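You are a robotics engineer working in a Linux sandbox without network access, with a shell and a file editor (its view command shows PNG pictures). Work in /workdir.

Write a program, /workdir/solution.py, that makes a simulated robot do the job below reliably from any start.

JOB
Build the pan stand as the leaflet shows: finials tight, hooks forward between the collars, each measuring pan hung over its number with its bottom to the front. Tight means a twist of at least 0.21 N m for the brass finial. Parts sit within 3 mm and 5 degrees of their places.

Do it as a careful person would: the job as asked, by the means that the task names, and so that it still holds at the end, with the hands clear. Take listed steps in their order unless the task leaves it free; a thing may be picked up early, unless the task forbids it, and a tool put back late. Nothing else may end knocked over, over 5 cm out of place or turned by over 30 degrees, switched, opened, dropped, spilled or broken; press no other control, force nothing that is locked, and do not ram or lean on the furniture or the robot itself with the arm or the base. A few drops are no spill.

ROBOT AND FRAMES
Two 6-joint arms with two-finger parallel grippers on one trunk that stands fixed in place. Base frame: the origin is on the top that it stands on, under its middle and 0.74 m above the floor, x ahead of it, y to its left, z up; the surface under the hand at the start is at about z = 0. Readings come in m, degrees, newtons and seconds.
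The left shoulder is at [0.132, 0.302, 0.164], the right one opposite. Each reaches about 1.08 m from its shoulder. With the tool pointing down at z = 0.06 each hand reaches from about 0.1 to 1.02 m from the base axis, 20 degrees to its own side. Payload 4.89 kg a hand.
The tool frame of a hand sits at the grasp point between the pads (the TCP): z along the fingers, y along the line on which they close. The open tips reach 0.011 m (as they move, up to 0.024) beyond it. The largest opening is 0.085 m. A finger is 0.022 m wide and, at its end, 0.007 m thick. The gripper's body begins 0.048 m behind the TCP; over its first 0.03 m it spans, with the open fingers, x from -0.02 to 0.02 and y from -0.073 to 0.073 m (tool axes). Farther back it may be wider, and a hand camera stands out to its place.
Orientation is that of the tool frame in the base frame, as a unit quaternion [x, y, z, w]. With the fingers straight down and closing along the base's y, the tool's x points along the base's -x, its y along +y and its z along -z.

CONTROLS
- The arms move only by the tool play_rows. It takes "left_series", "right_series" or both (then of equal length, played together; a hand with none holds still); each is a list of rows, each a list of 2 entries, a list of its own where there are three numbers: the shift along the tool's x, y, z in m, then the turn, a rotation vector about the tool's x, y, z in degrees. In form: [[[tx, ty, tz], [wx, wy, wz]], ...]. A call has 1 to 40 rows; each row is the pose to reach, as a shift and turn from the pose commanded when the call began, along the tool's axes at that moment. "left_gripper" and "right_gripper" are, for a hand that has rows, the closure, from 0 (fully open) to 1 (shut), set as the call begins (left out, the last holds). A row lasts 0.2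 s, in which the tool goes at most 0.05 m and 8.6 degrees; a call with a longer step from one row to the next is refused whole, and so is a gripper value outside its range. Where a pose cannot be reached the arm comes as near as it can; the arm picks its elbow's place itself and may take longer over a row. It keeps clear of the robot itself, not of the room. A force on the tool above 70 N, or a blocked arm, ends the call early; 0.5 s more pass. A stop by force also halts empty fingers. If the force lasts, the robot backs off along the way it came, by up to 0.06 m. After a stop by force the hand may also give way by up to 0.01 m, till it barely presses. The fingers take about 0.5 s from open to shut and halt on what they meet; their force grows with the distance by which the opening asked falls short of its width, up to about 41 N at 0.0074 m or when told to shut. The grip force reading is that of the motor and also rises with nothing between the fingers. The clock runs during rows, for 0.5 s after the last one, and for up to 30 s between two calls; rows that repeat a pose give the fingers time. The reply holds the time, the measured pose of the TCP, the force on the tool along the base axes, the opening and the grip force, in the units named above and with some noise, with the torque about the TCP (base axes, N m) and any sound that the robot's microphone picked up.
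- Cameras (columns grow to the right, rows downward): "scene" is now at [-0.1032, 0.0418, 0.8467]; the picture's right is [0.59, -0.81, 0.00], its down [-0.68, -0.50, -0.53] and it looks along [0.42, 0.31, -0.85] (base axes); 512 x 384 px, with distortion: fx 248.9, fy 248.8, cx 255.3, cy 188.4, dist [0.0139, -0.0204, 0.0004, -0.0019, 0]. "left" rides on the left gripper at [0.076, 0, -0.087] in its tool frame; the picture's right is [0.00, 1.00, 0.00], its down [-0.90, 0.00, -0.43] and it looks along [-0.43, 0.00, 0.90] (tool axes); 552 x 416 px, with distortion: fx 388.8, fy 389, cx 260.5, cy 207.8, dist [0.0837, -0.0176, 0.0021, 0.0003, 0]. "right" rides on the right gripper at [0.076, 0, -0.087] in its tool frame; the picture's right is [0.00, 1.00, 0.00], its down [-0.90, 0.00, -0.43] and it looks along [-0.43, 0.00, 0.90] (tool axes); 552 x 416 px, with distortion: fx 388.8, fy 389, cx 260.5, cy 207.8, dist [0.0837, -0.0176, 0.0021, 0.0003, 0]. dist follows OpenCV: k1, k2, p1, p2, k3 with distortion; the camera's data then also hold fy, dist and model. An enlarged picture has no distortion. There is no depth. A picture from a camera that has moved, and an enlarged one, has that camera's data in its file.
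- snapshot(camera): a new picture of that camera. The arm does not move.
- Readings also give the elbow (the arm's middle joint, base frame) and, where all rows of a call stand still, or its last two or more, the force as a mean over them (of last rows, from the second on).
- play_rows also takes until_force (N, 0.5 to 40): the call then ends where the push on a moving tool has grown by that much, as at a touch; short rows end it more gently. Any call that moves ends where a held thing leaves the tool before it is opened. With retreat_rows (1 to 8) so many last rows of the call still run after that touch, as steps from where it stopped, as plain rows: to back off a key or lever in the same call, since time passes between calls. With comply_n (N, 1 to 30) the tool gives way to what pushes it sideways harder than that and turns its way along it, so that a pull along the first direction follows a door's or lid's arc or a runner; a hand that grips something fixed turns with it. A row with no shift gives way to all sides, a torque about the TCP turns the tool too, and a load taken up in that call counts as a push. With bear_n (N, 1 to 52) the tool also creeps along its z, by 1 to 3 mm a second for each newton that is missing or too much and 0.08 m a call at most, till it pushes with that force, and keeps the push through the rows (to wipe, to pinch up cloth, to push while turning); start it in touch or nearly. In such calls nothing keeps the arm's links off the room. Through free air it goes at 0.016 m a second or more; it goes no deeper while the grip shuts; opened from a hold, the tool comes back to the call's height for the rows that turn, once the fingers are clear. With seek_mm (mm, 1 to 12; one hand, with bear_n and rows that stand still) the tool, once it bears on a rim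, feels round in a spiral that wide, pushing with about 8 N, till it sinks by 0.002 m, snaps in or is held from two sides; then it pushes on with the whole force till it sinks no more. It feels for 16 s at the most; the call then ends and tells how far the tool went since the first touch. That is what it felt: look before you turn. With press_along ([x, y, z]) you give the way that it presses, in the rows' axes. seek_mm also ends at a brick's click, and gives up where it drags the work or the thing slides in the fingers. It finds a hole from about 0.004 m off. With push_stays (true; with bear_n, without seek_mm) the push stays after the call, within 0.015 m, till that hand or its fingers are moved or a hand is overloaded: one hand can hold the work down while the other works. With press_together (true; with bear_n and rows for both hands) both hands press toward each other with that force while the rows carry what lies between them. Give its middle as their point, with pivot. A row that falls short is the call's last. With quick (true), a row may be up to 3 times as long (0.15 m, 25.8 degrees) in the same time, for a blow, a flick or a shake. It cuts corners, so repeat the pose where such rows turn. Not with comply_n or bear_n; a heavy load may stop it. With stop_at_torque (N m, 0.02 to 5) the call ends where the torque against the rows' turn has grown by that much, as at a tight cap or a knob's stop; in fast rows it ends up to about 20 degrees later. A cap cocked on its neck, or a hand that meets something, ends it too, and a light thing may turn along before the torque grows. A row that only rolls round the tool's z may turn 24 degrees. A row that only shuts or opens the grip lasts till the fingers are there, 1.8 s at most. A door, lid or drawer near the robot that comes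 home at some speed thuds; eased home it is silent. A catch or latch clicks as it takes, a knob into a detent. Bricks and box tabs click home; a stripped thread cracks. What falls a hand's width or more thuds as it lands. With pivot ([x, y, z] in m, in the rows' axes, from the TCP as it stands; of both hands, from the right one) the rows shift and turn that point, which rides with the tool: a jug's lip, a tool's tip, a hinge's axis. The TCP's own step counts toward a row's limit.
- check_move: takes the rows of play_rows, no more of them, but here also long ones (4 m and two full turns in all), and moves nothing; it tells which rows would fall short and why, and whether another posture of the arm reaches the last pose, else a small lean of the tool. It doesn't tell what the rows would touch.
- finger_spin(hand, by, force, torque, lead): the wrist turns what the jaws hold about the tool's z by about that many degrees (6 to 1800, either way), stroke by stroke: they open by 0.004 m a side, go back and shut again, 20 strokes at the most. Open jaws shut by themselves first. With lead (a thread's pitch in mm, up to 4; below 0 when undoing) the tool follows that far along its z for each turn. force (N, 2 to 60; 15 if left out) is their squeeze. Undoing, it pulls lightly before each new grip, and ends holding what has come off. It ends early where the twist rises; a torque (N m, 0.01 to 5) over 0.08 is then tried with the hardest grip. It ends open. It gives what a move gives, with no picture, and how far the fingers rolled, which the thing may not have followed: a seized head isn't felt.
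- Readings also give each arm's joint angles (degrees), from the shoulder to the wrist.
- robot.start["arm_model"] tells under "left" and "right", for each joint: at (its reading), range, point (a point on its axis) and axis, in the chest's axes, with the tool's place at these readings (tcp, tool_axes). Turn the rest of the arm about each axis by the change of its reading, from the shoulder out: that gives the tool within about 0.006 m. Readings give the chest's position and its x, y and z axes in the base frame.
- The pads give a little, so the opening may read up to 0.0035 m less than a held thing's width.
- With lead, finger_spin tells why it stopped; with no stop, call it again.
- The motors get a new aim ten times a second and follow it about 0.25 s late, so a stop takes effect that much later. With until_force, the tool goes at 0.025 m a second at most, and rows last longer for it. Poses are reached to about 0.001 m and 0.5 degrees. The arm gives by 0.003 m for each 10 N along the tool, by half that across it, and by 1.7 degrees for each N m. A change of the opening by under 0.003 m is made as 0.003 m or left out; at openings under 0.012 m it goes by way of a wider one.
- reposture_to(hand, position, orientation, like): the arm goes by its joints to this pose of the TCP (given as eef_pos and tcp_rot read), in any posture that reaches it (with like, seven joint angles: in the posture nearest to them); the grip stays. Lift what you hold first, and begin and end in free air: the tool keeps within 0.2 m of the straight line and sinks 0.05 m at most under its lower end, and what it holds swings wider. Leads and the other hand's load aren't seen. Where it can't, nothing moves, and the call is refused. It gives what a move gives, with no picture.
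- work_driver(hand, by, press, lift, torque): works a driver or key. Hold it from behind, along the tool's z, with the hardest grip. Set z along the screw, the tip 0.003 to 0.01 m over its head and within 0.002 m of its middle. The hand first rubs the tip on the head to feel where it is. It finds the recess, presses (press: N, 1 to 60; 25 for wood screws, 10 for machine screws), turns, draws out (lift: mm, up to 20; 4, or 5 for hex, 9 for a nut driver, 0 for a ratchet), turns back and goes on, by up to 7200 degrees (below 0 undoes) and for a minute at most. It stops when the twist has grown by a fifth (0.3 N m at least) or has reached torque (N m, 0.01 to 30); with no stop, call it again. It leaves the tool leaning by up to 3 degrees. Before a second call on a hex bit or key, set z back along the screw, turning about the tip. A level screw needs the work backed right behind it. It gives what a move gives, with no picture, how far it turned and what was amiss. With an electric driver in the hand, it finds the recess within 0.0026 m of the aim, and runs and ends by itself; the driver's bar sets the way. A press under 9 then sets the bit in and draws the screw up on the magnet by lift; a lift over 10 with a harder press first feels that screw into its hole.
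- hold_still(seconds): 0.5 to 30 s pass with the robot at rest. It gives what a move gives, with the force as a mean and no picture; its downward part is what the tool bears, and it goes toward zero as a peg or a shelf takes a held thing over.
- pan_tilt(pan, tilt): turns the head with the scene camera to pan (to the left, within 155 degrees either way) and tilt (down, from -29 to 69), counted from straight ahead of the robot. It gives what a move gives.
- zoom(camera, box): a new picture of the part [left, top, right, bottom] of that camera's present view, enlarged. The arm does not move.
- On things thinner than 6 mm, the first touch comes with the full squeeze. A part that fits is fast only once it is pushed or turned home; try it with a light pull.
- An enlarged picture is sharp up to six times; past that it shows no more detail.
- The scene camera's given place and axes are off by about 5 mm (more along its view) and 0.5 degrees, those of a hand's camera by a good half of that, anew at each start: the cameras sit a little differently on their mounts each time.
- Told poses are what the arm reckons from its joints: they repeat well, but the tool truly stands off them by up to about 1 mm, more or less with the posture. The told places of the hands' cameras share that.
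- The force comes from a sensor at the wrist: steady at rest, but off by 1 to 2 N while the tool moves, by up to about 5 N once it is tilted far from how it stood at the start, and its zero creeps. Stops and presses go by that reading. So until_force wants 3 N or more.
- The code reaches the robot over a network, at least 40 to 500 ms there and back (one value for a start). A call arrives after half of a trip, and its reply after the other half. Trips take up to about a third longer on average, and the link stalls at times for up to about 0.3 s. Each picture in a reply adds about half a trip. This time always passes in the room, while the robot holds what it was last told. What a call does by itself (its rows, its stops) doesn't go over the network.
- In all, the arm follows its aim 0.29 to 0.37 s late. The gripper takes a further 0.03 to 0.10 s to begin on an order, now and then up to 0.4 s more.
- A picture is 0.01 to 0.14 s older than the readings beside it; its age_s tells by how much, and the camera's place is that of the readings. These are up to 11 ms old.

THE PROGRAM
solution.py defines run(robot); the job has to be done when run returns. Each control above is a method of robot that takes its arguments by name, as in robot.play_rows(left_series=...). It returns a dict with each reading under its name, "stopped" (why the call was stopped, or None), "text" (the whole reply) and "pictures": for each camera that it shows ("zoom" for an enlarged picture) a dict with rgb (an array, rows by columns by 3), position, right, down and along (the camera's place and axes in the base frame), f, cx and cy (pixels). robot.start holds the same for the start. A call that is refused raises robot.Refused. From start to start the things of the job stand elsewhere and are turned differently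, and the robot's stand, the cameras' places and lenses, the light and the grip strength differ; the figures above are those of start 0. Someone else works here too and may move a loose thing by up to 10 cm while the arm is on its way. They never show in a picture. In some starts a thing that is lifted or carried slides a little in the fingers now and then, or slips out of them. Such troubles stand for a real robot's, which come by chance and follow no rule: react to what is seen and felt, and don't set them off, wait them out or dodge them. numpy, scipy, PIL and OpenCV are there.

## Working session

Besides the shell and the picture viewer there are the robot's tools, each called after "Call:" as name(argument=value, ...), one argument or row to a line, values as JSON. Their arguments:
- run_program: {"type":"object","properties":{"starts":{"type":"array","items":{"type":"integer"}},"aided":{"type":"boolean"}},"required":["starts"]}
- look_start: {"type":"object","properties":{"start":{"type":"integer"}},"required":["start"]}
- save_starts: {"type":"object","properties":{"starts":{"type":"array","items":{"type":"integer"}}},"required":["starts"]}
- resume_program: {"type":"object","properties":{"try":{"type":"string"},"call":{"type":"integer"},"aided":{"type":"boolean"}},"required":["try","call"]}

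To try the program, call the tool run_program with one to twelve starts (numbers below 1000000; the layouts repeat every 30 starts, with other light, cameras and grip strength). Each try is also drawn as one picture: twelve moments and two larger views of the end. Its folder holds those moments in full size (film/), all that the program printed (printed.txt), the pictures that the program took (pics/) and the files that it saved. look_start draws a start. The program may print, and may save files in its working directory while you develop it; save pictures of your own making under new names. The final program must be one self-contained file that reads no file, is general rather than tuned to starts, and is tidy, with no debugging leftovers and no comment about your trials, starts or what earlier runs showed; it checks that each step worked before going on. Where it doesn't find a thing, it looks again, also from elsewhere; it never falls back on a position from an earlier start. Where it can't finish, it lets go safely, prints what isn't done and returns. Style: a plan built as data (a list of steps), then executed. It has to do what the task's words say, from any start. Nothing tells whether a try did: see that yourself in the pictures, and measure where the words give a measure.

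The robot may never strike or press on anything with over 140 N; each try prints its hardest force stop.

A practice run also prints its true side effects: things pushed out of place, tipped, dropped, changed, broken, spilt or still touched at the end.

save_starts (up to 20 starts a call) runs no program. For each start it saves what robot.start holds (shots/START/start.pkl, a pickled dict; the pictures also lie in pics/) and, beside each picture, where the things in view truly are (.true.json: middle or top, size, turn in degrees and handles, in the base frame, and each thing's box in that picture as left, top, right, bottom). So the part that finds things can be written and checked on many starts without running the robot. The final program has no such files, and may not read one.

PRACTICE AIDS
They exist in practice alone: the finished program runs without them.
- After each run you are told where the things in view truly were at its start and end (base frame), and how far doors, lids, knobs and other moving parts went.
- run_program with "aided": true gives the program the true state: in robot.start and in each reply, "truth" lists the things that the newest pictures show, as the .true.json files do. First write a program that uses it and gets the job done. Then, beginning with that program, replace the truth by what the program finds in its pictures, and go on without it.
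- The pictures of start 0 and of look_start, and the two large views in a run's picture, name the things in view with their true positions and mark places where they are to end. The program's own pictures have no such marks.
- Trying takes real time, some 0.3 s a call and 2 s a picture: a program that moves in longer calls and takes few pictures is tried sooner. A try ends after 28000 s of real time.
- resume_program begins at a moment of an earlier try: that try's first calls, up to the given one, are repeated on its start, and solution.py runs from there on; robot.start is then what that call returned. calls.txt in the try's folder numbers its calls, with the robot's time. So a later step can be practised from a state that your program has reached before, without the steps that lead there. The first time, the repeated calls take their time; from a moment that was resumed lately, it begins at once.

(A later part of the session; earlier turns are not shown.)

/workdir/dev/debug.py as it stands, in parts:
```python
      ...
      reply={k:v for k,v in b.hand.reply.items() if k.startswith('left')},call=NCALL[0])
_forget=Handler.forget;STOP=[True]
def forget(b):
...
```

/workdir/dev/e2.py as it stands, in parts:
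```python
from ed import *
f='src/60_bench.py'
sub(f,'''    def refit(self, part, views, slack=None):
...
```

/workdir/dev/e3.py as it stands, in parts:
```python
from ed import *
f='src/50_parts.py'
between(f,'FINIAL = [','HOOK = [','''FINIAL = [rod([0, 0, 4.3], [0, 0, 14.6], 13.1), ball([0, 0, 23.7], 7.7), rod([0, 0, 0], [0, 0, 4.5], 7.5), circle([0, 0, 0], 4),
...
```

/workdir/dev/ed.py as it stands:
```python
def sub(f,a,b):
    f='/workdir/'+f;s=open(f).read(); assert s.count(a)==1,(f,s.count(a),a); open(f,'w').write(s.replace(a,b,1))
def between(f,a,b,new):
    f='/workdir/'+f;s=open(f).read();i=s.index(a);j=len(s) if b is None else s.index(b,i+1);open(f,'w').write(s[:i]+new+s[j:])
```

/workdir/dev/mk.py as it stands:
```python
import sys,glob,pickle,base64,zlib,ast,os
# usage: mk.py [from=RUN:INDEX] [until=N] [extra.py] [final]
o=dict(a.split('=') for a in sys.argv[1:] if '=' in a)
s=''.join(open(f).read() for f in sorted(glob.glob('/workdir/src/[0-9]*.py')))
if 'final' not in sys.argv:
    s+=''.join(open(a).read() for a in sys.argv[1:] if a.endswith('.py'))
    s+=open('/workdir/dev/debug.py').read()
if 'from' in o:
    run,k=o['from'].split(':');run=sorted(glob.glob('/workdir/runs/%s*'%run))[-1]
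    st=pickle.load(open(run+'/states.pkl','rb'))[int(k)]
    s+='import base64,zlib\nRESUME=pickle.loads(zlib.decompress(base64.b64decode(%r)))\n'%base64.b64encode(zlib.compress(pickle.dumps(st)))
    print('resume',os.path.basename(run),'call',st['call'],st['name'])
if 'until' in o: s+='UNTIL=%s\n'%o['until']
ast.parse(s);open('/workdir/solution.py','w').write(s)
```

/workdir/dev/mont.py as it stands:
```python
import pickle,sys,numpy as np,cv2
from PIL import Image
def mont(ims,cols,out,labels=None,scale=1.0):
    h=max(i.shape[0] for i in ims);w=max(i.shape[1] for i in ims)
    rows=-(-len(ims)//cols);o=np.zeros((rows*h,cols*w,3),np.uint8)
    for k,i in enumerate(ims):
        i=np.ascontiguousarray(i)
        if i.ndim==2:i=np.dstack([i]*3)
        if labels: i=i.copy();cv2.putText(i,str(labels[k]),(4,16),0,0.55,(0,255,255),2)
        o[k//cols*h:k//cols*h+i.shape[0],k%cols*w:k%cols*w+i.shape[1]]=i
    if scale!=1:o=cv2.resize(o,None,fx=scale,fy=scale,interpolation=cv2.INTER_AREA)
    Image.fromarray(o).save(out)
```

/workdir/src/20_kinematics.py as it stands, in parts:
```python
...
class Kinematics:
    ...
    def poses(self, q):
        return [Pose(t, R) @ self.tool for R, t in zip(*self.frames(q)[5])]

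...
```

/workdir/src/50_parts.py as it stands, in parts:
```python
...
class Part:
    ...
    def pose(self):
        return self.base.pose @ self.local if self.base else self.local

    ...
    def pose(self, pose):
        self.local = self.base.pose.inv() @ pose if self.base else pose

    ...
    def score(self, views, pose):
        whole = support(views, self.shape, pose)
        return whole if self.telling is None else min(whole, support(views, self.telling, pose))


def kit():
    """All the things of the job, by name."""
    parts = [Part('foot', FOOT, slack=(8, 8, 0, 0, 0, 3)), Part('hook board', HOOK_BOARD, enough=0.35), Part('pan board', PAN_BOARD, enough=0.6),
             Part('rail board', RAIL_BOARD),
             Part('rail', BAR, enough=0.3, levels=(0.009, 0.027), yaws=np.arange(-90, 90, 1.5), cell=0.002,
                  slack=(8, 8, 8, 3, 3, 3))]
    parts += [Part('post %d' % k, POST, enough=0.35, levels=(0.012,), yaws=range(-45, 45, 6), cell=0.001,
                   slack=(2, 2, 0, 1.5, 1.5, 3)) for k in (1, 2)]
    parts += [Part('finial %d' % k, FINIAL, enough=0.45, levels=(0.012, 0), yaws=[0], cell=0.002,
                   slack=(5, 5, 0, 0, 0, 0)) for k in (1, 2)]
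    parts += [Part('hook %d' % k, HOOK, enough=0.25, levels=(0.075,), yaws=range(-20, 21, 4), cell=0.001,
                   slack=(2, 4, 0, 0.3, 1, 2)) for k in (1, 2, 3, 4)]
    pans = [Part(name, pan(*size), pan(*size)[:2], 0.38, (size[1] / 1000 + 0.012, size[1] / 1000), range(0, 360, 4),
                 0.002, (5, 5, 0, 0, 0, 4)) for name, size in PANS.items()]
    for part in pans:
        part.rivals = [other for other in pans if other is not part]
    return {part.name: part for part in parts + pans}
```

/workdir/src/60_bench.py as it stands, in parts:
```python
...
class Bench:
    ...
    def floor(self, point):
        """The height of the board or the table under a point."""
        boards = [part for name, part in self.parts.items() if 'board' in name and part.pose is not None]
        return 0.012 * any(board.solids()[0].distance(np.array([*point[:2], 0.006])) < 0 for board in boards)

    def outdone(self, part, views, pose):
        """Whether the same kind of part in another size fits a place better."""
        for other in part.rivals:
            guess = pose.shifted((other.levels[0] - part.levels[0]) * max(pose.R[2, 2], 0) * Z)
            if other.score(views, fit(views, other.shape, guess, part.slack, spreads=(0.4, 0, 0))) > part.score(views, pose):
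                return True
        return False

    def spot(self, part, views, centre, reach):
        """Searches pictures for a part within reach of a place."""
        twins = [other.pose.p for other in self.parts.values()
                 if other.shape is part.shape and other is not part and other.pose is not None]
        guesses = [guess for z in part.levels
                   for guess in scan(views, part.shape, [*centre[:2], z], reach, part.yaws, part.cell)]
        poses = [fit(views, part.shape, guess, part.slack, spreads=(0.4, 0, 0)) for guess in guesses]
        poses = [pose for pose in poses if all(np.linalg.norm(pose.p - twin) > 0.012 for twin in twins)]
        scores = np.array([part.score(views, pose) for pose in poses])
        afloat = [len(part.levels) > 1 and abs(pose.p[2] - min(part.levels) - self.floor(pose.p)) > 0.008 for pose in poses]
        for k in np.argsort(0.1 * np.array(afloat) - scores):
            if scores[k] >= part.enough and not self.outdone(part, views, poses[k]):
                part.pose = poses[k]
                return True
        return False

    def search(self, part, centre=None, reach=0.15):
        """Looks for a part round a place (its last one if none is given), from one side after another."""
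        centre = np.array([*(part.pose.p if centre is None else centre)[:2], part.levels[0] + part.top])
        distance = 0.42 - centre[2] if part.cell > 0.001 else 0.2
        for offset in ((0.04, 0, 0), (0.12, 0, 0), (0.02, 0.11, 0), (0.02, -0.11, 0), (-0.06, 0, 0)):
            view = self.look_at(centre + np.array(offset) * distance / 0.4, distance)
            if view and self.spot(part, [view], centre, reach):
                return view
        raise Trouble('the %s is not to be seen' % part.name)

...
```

```bash
cd /workdir; cat dev/lib.py; cat dev/v61.py dev/v64.py; cat dev/ed.py
```

```text
import sys,pickle,glob,time,os
sys.path.insert(0,'/workdir/dev')
from mont import mont
for f in sorted(glob.glob('/workdir/src/[0-9]*.py')): exec(compile(open(f).read(),f,'exec'))
np.set_printoptions(precision=3,suppress=True,linewidth=200)
def pic(r): return list(r['pictures'].values())[0]
def overlay(view,items,scale=1,crop=None):
    im=cv2.resize(view.rgb,None,fx=scale,fy=scale,interpolation=cv2.INTER_CUBIC).copy()
    allp=[]
    for shape,pose in items:
        pts,px,n,_=view.edges(shape,pose)
        if not len(px): continue
        w=agreement(view,shape,pose)[:,1]**2
        allp.append(px)
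        for p,ww in zip(px,w):
            q=np.round((p+0.5)*scale-0.5).astype(int)
            cv2.rectangle(im,tuple(q-(scale>1)*0),tuple(q+1),(0,255,255) if ww>0.15 else (255,0,255),-1)
    if crop and allp:
        c=(np.vstack(allp).min(0)+np.vstack(allp).max(0))/2*scale
        w,h=crop; x=int(np.clip(c[0]-w/2,0,max(im.shape[1]-w,0)));y=int(np.clip(c[1]-h/2,0,max(im.shape[0]-h,0)))
        im=im[y:y+h,x:x+w]
    return im
def matches(view, shape, pose, blur):
    rows, pixels, normals,_ = view.edges(shape, pose)
    if not len(rows):
        return rows, pixels, normals, np.zeros(0)
    offsets, clear = view.steps(pixels, normals, 2.5 * blur)
    weight = clear ** 2 * np.exp(-0.5 * (offsets / blur) ** 2)
    best = np.arange(len(rows)), weight.argmax(1)
    return rows, pixels + offsets[best][:, None] * normals, normals, weight[best]
def dimfit(groups,par,free,blurs=(5,3,2,1.5,1,1,1),prior=3.0):
    """groups: list of (views, maker(par)->(shape,pose)); par: dict; free: names. Fits by re-matching edges."""
    par=dict(par);p0=dict(par)
    for blur in blurs:
        rows=[];res=[];W=[]
        for views,maker in groups:
            shape,pose=maker(par)
            for v in views:
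                eye=pose.inv()@v.pose.p
                def allpts(shape,pose,like=None):
                    eye=pose.inv()@v.pose.p
                    r=[s.edges(eye,step) for s in shape if s.drawn]
                    return r
                pts,tgt,nrm,w=matches(v,shape,pose,blur);pts=pts[:,:3]
                if not len(pts): continue
                # attach each point to its solid, in normalised solid coordinates
                step=4*min(np.linalg.norm(s.pose.p-eye) for s in shape)/v.f[0]
                own=np.zeros(len(pts),int);bd=np.full(len(pts),9.)
                for k,s in enumerate(shape):
                    if not s.drawn: continue
                    e=s.edges(eye,step)[:,:3]
                    if not len(e): continue
                    d=np.linalg.norm(pts[:,None]-e[None],axis=2).min(1);own[d<bd]=k;bd=np.minimum(bd,d)
                loc=np.array([(shape[k].pose.inv()@p)/np.maximum(shape[k].half,1e-9) for k,p in zip(own,pts)])
                def miss(pp):
                    sh,po=maker(pp);P=np.zeros_like(pts)
                    for k in set(own): P[own==k]=sh[k].pose@(loc[own==k]*sh[k].half)
                    return ((v.project(po@P)-tgt)*nrm).sum(1)
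                m=miss(par);J=np.stack([(miss({**par,n:par[n]+0.01})-m)/0.01 for n in free],1)
                rows.append(J);res.append(m);W.append(w)
        J=np.vstack(rows);m=np.concatenate(res);w=np.concatenate(W);st=np.zeros(len(free))
        cur=np.array([par[n]-p0[n] for n in free])
        for _ in range(5):
            t=w/(1+((m+J@st)/(0.5*blur))**2)/(0.5*blur)**2*0.25
            Hm=(J.T*t)@J+np.eye(len(free))/prior**2
            st=-np.linalg.solve(Hm,(J.T*t)@m+cur/prior**2)
        for n,s in zip(free,st): par[n]+=s
    sd=np.sqrt(np.diag(np.linalg.inv(Hm)))
    return par,dict(zip(free,sd))
def show(par,sd): print('  '.join('%s=%.2f(%.2f)'%(n,par[n],sd[n]) for n in sd))
def load(path): return pickle.load(open('/workdir/runs/%s/log.pkl'%path,'rb'))
def truths(L,name):
    best=[]
    for r in L:
        t=[x for x in r.get('truth',[]) if x['name']==name]
        if len(t)>len(best): best=t
    return best
def toolof(r):
    h=r['hand'];return Pose(h['left_eef_pos'],Rotation.from_quat(h['left_tcp_rot']).as_matrix()),h['left_opening']
def mkview(r,mount=CAMERA):
    T,o=toolof(r);v=View(pic(r),T@mount,finger_screens(T,o));v.tool=T;return v
def unplain(L): return [Solid(k,Pose(p,R),h,d) for k,p,R,h,d in L]
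def logview(e):
    rgb=cv2.imdecode(e['rgb'],1);R=e['pose'][1]
    v=View(dict(rgb=rgb,position=e['pose'][0],right=R[:,0],down=R[:,1],along=R[:,2],f=e['f'][0],fy=e['f'][1],cx=e['centre'][0],cy=e['centre'][1],dist=e['dist']))
    v.pose=Pose(*e['pose']);v.tool=Pose(*e['tool']);v.screens=finger_screens(v.tool,e['opening']);return v
def rundir(s):
    return s if '_' in str(s) else sorted(os.path.basename(d) for d in glob.glob('/workdir/runs/*_start%s'%s))[-1]
class Fake:
    Refused=RuntimeError
def restore(run,index):
    """A Builder with the knowledge that a run had at a step."""
    run=sorted(glob.glob('/workdir/runs/%s*'%run))[-1];S=pickle.load(open(run+'/states.pkl','rb'))[index]
    r=Fake();r.start={**S['start'],**S['reply'],'pictures':{'left':S['lens']}};b=Builder(r)
    for k,v in S['poses'].items(): setattr(b,k,Pose(*v))
    for k,v in S['other'].items(): setattr(b,k,v)
    for k,v in S['parts'].items(): b.parts[k].pose=v and Pose(*v)
    for k,v in S['bases'].items():
        if v: b.parts[k].rest(b.parts[v],b.parts[v].pose.inv()@b.parts[k].pose)
    b.fixtures=unplain(S['fixtures']);b.hand.aim=Pose(*S['aim']);return b
def blame(b,tool,opening,but=()):
    q=b.hand.kin.solve(tool)
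    if q is None: return 'unreachable'
    out={'self':b.hand.kin.clearance(q,[])[0]}
    for k,s in enumerate(b.fixtures): out['fix%d'%k]=b.hand.kin.clearance(q,[s])[0]
    f=finger_balls(opening)
    for n,p in b.parts.items():
        if p.pose is not None and p not in but:
            out[n]=b.hand.kin.clearance(q,p.solids())[0]
            out['f '+n]=0.008+4*min((s.distance(tool@f[:,:3])-f[:,3]).min() for s in p.solids())
    return ', '.join('%s %.0f'%(k,v*1000) for k,v in sorted(out.items(),key=lambda kv:kv[1])[:2] if v<0.03)
from lib import *
def drops(pre='036'):
    for d in sorted(glob.glob('/workdir/runs/%s*'%pre)):
        if os.path.exists(d+'/drops.pkl'):
            L=load(os.path.basename(d))
            for r in pickle.load(open(d+'/drops.pkl','rb')): yield os.path.basename(d),L,r
if __name__=='__main__':
  G={'f':[],'h':[],'p':[]}
  for run,L,r in drops():
    t=r.get('true');k='p' if 'pan' in r['name'] else r['name'][0]
    print(run[-3:],r['name'],np.round(r['at'],2),t and (t['centre'],t['yaw'],t['tilt'],round(np.linalg.norm((t['centre']-r['at'])[:2]),2)),r['near'])
    if t:
        v=logview(L[(r['near'] or r['far'])[-1]]);c=v.project(np.array(t['centre']));h=int(389*(0.075 if k=='p' else 0.045)/np.linalg.norm(v.pose.p-t['centre']))
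        im=cv2.resize(cv2.getRectSubPix(v.rgb,(2*h,2*h),tuple(map(float,c))),(200,200),interpolation=cv2.INTER_CUBIC)
        G[k].append((im,'%s %s %d'%(run[-3:],r['name'][-1] if k!='p' else r['name'][:2],t['tilt'])))
  A=G['f']+G['h']+G['p'];mont([a for a,_ in A],8,'/workdir/pics/a.png',[b for _,b in A])
from v61 import *
def skin(shape):
    return np.vstack([s.edges(np.array([50,0.3,0.]),0.002) for s in shape])[:,:3]
def resting(shape,R):
    pts=skin([s.placed(Pose(R=R)) for s in shape]);lo,hi=pts.min(0),pts.max(0)
    return Pose([-(lo[0]+hi[0])/2,-(lo[1]+hi[1])/2,-lo[2]],R)
LIES={'f':[turn(Y,0),turn(Y,120)],'h':[turn(X,90),turn(X,-90),turn(Y,127),turn(Y,-90),turn(Y,-56)],'p':[turn(Y,0),turn(X,180),turn(Y,10)@turn(X,90),turn(Y,10)@turn(X,-90)]}
def kind(n): return 'p' if 'pan' in n else n[0]
def middle(part):
    p=skin(part.shape);return (p.min(0)+p.max(0))/2
def floor(b,p):
    h=0
    for n,z in(('hook board',0.012),('pan board',0.012),('rail board',0.012),('foot',0.0215)):
        if b.parts[n].solids()[0].distance(np.array([*p[:2],0.006]))<0: h=z
    return h
def cands(b,part,views,centre,reach,cell,count,slack):
    out=[];mid=middle(part);eye=views[0].pose.p
    for j,R in enumerate(LIES[kind(part.name)]):
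        lie=resting(part.shape,R);sh=[s.placed(lie) for s in part.shape]
        for g in scan(views[:1],sh,[*centre[:2],0.011],reach,[0] if kind(part.name)=='f' and j==0 else list(range(0,360,6)),cell,count):
            g=g@lie;m=g@mid;g=g.shifted((m-eye)/(m-eye)[2]*(floor(b,m)-0.011))
            for sl,sp in slack: g=fit(views,part.shape,g,sl,spreads=sp,frame=Pose(g@mid))
            out.append((part.score(views,g),j,g))
    return sorted(out,key=lambda t:-t[0])
def screens(b,v,part):
    v.screens=v.screens+[s for n in('post 1','post 2','rail') for s in b.parts[n].solids()]+b.parts['hook board'].solids()[1:2]
if __name__=='__main__':
  ALL=list(drops())
  for run,L,r in ALL:
    t=r.get('true')
    if not t or t['centre'][2]<0 or kind(r['name']) not in sys.argv[1]: continue
    b=restore(run,11);part=b.parts[r['name']];c=np.array(t['centre']);mid=middle(part);t0=time.time();txt=''
    for n in r['far']:
        v=logview(L[n]);screens(b,v,part);px=v.project(c)
        others=[np.array(x['centre']) for x in L[n]['truth'] if x['name']==t['name'] and np.linalg.norm(np.array(x['centre'])-c)>0.015]
        look=v.pose.p-v.pose.R[:,2]*v.pose.p[2]/v.pose.R[2,2]
        C=[x for x in cands(b,part,[v],look,(0.22,0.26),0.002,4,[((3,3,0,6,6,4),(0.5,0,0))]) if all(np.linalg.norm((x[2]@mid-o)[:2])>0.03 for o in others)]
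        ok=[np.linalg.norm((x[2]@mid-c)[:2])<0.025 for x in C]
        txt+=' | %s %.2f/%.2f'%('in ' if v.inside(px,15) and not any(s.hides(c[None],v.pose.p)[0] for s in v.screens) else 'out',max([x[0] for x,o in zip(C,ok) if o]+[0]),max([x[0] for x,o in zip(C,ok) if not o]+[0]))
    print(run[-3:],r['name'],t['tilt'],txt,'%.0fs'%(time.time()-t0),flush=True)
def sub(f,a,b):
    f='/workdir/'+f;s=open(f).read(); assert s.count(a)==1,(f,s.count(a),a); open(f,'w').write(s.replace(a,b,1))
def between(f,a,b,new):
    f='/workdir/'+f;s=open(f).read();i=s.index(a);j=len(s) if b is None else s.index(b,i+1);open(f,'w').write(s[:i]+new+s[j:])
```

```bash
cd /workdir/dev; cat > e1.py <<'EOF'
from ed import *
between('src/60_bench.py',"        poses = [pose for pose in poses if all(np.linalg.norm(pose.p - twin)","    def search(","""        poses = [pose for pose in poses if all(np.linalg.norm(pose.p - twin) > 0.012 for twin in twins)
                 and (len(part.levels) == 1 or abs(pose.p[2] - min(part.levels) - self.floor(pose.p)) < 0.008)]
        scores = np.array([part.score(views, pose) for pose in poses])
        for k in np.argsort(-scores):
            if scores[k] >= part.enough and not self.outdone(part, views, poses[k]):
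                part.pose = poses[k]
                return True
        return False

""")
sub('src/50_parts.py',"FINIAL, enough=0.45","FINIAL, enough=0.42")
sub('dev/debug.py',"STOP=[True]","STOP=[True]")
EOF
PYTHONPATH=. python3 e1.py; cd ..; python3 dev/mk.py; grep -n "80 ml" runs/035_start110/notes.txt | head; cat dev/notes.sh
```

```text
14:   spot 80 ml pan [0, 1, 2, 3] [0.82 0.82 0.82] [490.1 852.1  34.5] mm [-179.66    0.      0.  ] deg
25:   refit 80 ml pan [0, 1, 2, 3] 0.74  [-0.3  0.4  0. ] mm [-0.28  0.    0.  ] deg
193:== 21 80 ml pan #385 t=1015
197:80 ml pan: no room to take the 80 ml pan
198:== 21 80 ml pan #388 t=1019
202:80 ml pan: no room to take the 80 ml pan
203:== 21 80 ml pan #391 t=1021
207:80 ml pan: no room to take the 80 ml pan
208:== 21 80 ml pan #394 t=1023
212:80 ml pan: no room to take the 80 ml pan
#!/bin/bash
# notes.sh RUNPREFIX [from pattern]
for d in $(ls -d /workdir/runs/$1*); do echo "--- $(basename $d)"; sed -n "/${2:-==}/,\$p" $d/notes.txt | grep -v '^  File\|^    [a-z~^][a-z~^_.]*[(. ~^]\|^       \|^Traceback' | cut -c1-${3:-220}; done
```

```bash
cd /workdir; sed -n 8,30p runs/035_start110/notes.txt | cut -c1-200; sed -n 193,203p runs/035_start110/notes.txt | cut -c1-200; grep -n -i "large measuring\|board" runs/035_start110/*.txt | head -5 | cut -c1-250; ls runs/035_start110
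```

```text
   spot rail [0, 1, 2, 3] [0.46 0.46 0.43] [456.4 600.8  15.6] mm [ 4.7  -3.54 -1.73] deg
   spot rail board [0, 1, 2, 3] [0.7  0.3  0.21] [476.2 560.8  -3.9] mm [-9.69  0.02  0.18] deg
   spot pan board [0, 1, 2, 3] [0.85 0.7  0.66] [377.7 897.7  -1.1] mm [0.23 0.06 0.37] deg
   spot 25 ml pan [0, 1, 2, 3] [0.78 0.78 0.78] [332.1 849.3  36.1] mm [179.92   0.     0.  ] deg
   spot 40 ml pan [0, 1, 2, 3] [0.7 0.7 0.7] [487.6 948.8  40.7] mm [179.8   0.    0. ] deg
   spot 60 ml pan [0, 1, 2, 3] [0.69 0.69 0.69] [331.5 947.6  44.8] mm [179.65   0.     0.  ] deg
   spot 80 ml pan [0, 1, 2, 3] [0.82 0.82 0.82] [490.1 852.1  34.5] mm [-179.66    0.      0.  ] deg
== 3 calibrating the camera #12 t=27
   refit hook board [0, 1, 2, 3] 0.61  [-1.3 -0.5  0. ] mm [-0.19  0.    0.  ] deg
   refit pan board [0, 1, 2, 3] 0.90  [-2.9  2.1  0. ] mm [-0.26  0.    0.  ] deg
   refit rail board [0, 1, 2, 3] 0.72  [-1.  -0.7  0. ] mm [-0.12  0.    0.  ] deg
   refit rail [0, 1, 2, 3] 0.54  [ 0.3 -0.7  6. ] mm [-0.37 -4.97  0.08] deg
   refit finial 1 [0, 1, 2, 3] 0.96  [ 0.2 -0.8  0. ] mm [0. 0. 0.] deg
   refit finial 2 [0, 1, 2, 3] 0.83  [0.7 1.1 0. ] mm [0. 0. 0.] deg
   refit 25 ml pan [0, 1, 2, 3] 0.79  [ 2.4 -0.6  0. ] mm [-0.01  0.    0.  ] deg
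   refit 40 ml pan [0, 1, 2, 3] 0.00 FAILED [ 0.5 -1.1  0. ] mm [-0.06  0.    0.  ] deg
   refit 60 ml pan [0, 1, 2, 3] 0.74  [ 1.3 -1.6  0. ] mm [-0.43  0.    0.  ] deg
   refit 80 ml pan [0, 1, 2, 3] 0.74  [-0.3  0.4  0. ] mm [-0.28  0.    0.  ] deg
== 4 choosing a site #24 t=71
   foot [300.4 564.5   0. ] mm [-6.18  0.    0.  ] deg site [360.4 582.5   0. ] mm [-5.18  0.    0.  ] deg wall -0.22999999999999982 mount [-1.6 -1.1 -6.5] mm [ 0.23 -0.11  0.12] deg
== 5 clearing the site #24 t=71
   rail 0.6 [457.7 600.5  22. ] mm [  4.99 -21.07  -2.01] deg [0.5309575418908064, 0.04824858326135374]
   refit rail [16] 0.64  [0.1 0.2 2.3] mm [-0.01 -2.28 -0.73] deg
== 21 80 ml pan #385 t=1015
   refit rail [133, 134] 0.50  [0.2 0.4 0. ] mm [0.18 0.   0.  ] deg
   refit hook 1 [133, 134] 0.63  [-0.1 -0.6  0.5] mm [1.06 0.82 0.08] deg
   seen [  0.2 108.5   9.3] mm [ 1.15  1.59 -0.1 ] deg
80 ml pan: no room to take the 80 ml pan
== 21 80 ml pan #388 t=1019
   refit rail [135, 136] 0.48  [ 0.3 -0.3  0. ] mm [0.12 0.   0.  ] deg
   refit hook 1 [135, 136] 0.62  [ 0.1 -0.1 -0. ] mm [-0.1   0.12  0.09] deg
   seen [  0.2 108.4   9.3] mm [ 1.06  1.72 -0.01] deg
80 ml pan: no room to take the 80 ml pan
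== 21 80 ml pan #391 t=1021
runs/035_start110/notes.txt:4:   spot hook board [0, 1] [0.58 0.3  0.25] [406.6 217.3  -4.5] mm [3.   0.04 0.2 ] deg
runs/035_start110/notes.txt:9:   spot rail board [0, 1, 2, 3] [0.7  0.3  0.21] [476.2 560.8  -3.9] mm [-9.69  0.02  0.18] deg
runs/035_start110/notes.txt:10:   spot pan board [0, 1, 2, 3] [0.85 0.7  0.66] [377.7 897.7  -1.1] mm [0.23 0.06 0.37] deg
runs/035_start110/notes.txt:16:   refit hook board [0, 1, 2, 3] 0.61  [-1.3 -0.5  0. ] mm [-0.19  0.    0.  ] deg
runs/035_start110/notes.txt:17:   refit pan board [0, 1, 2, 3] 0.90  [-2.9  2.1  0. ] mm [-0.26  0.    0.  ] deg
calls.txt
film
film.png
log.pkl
notes.txt
pics
printed.txt
solution.py
states.pkl
```

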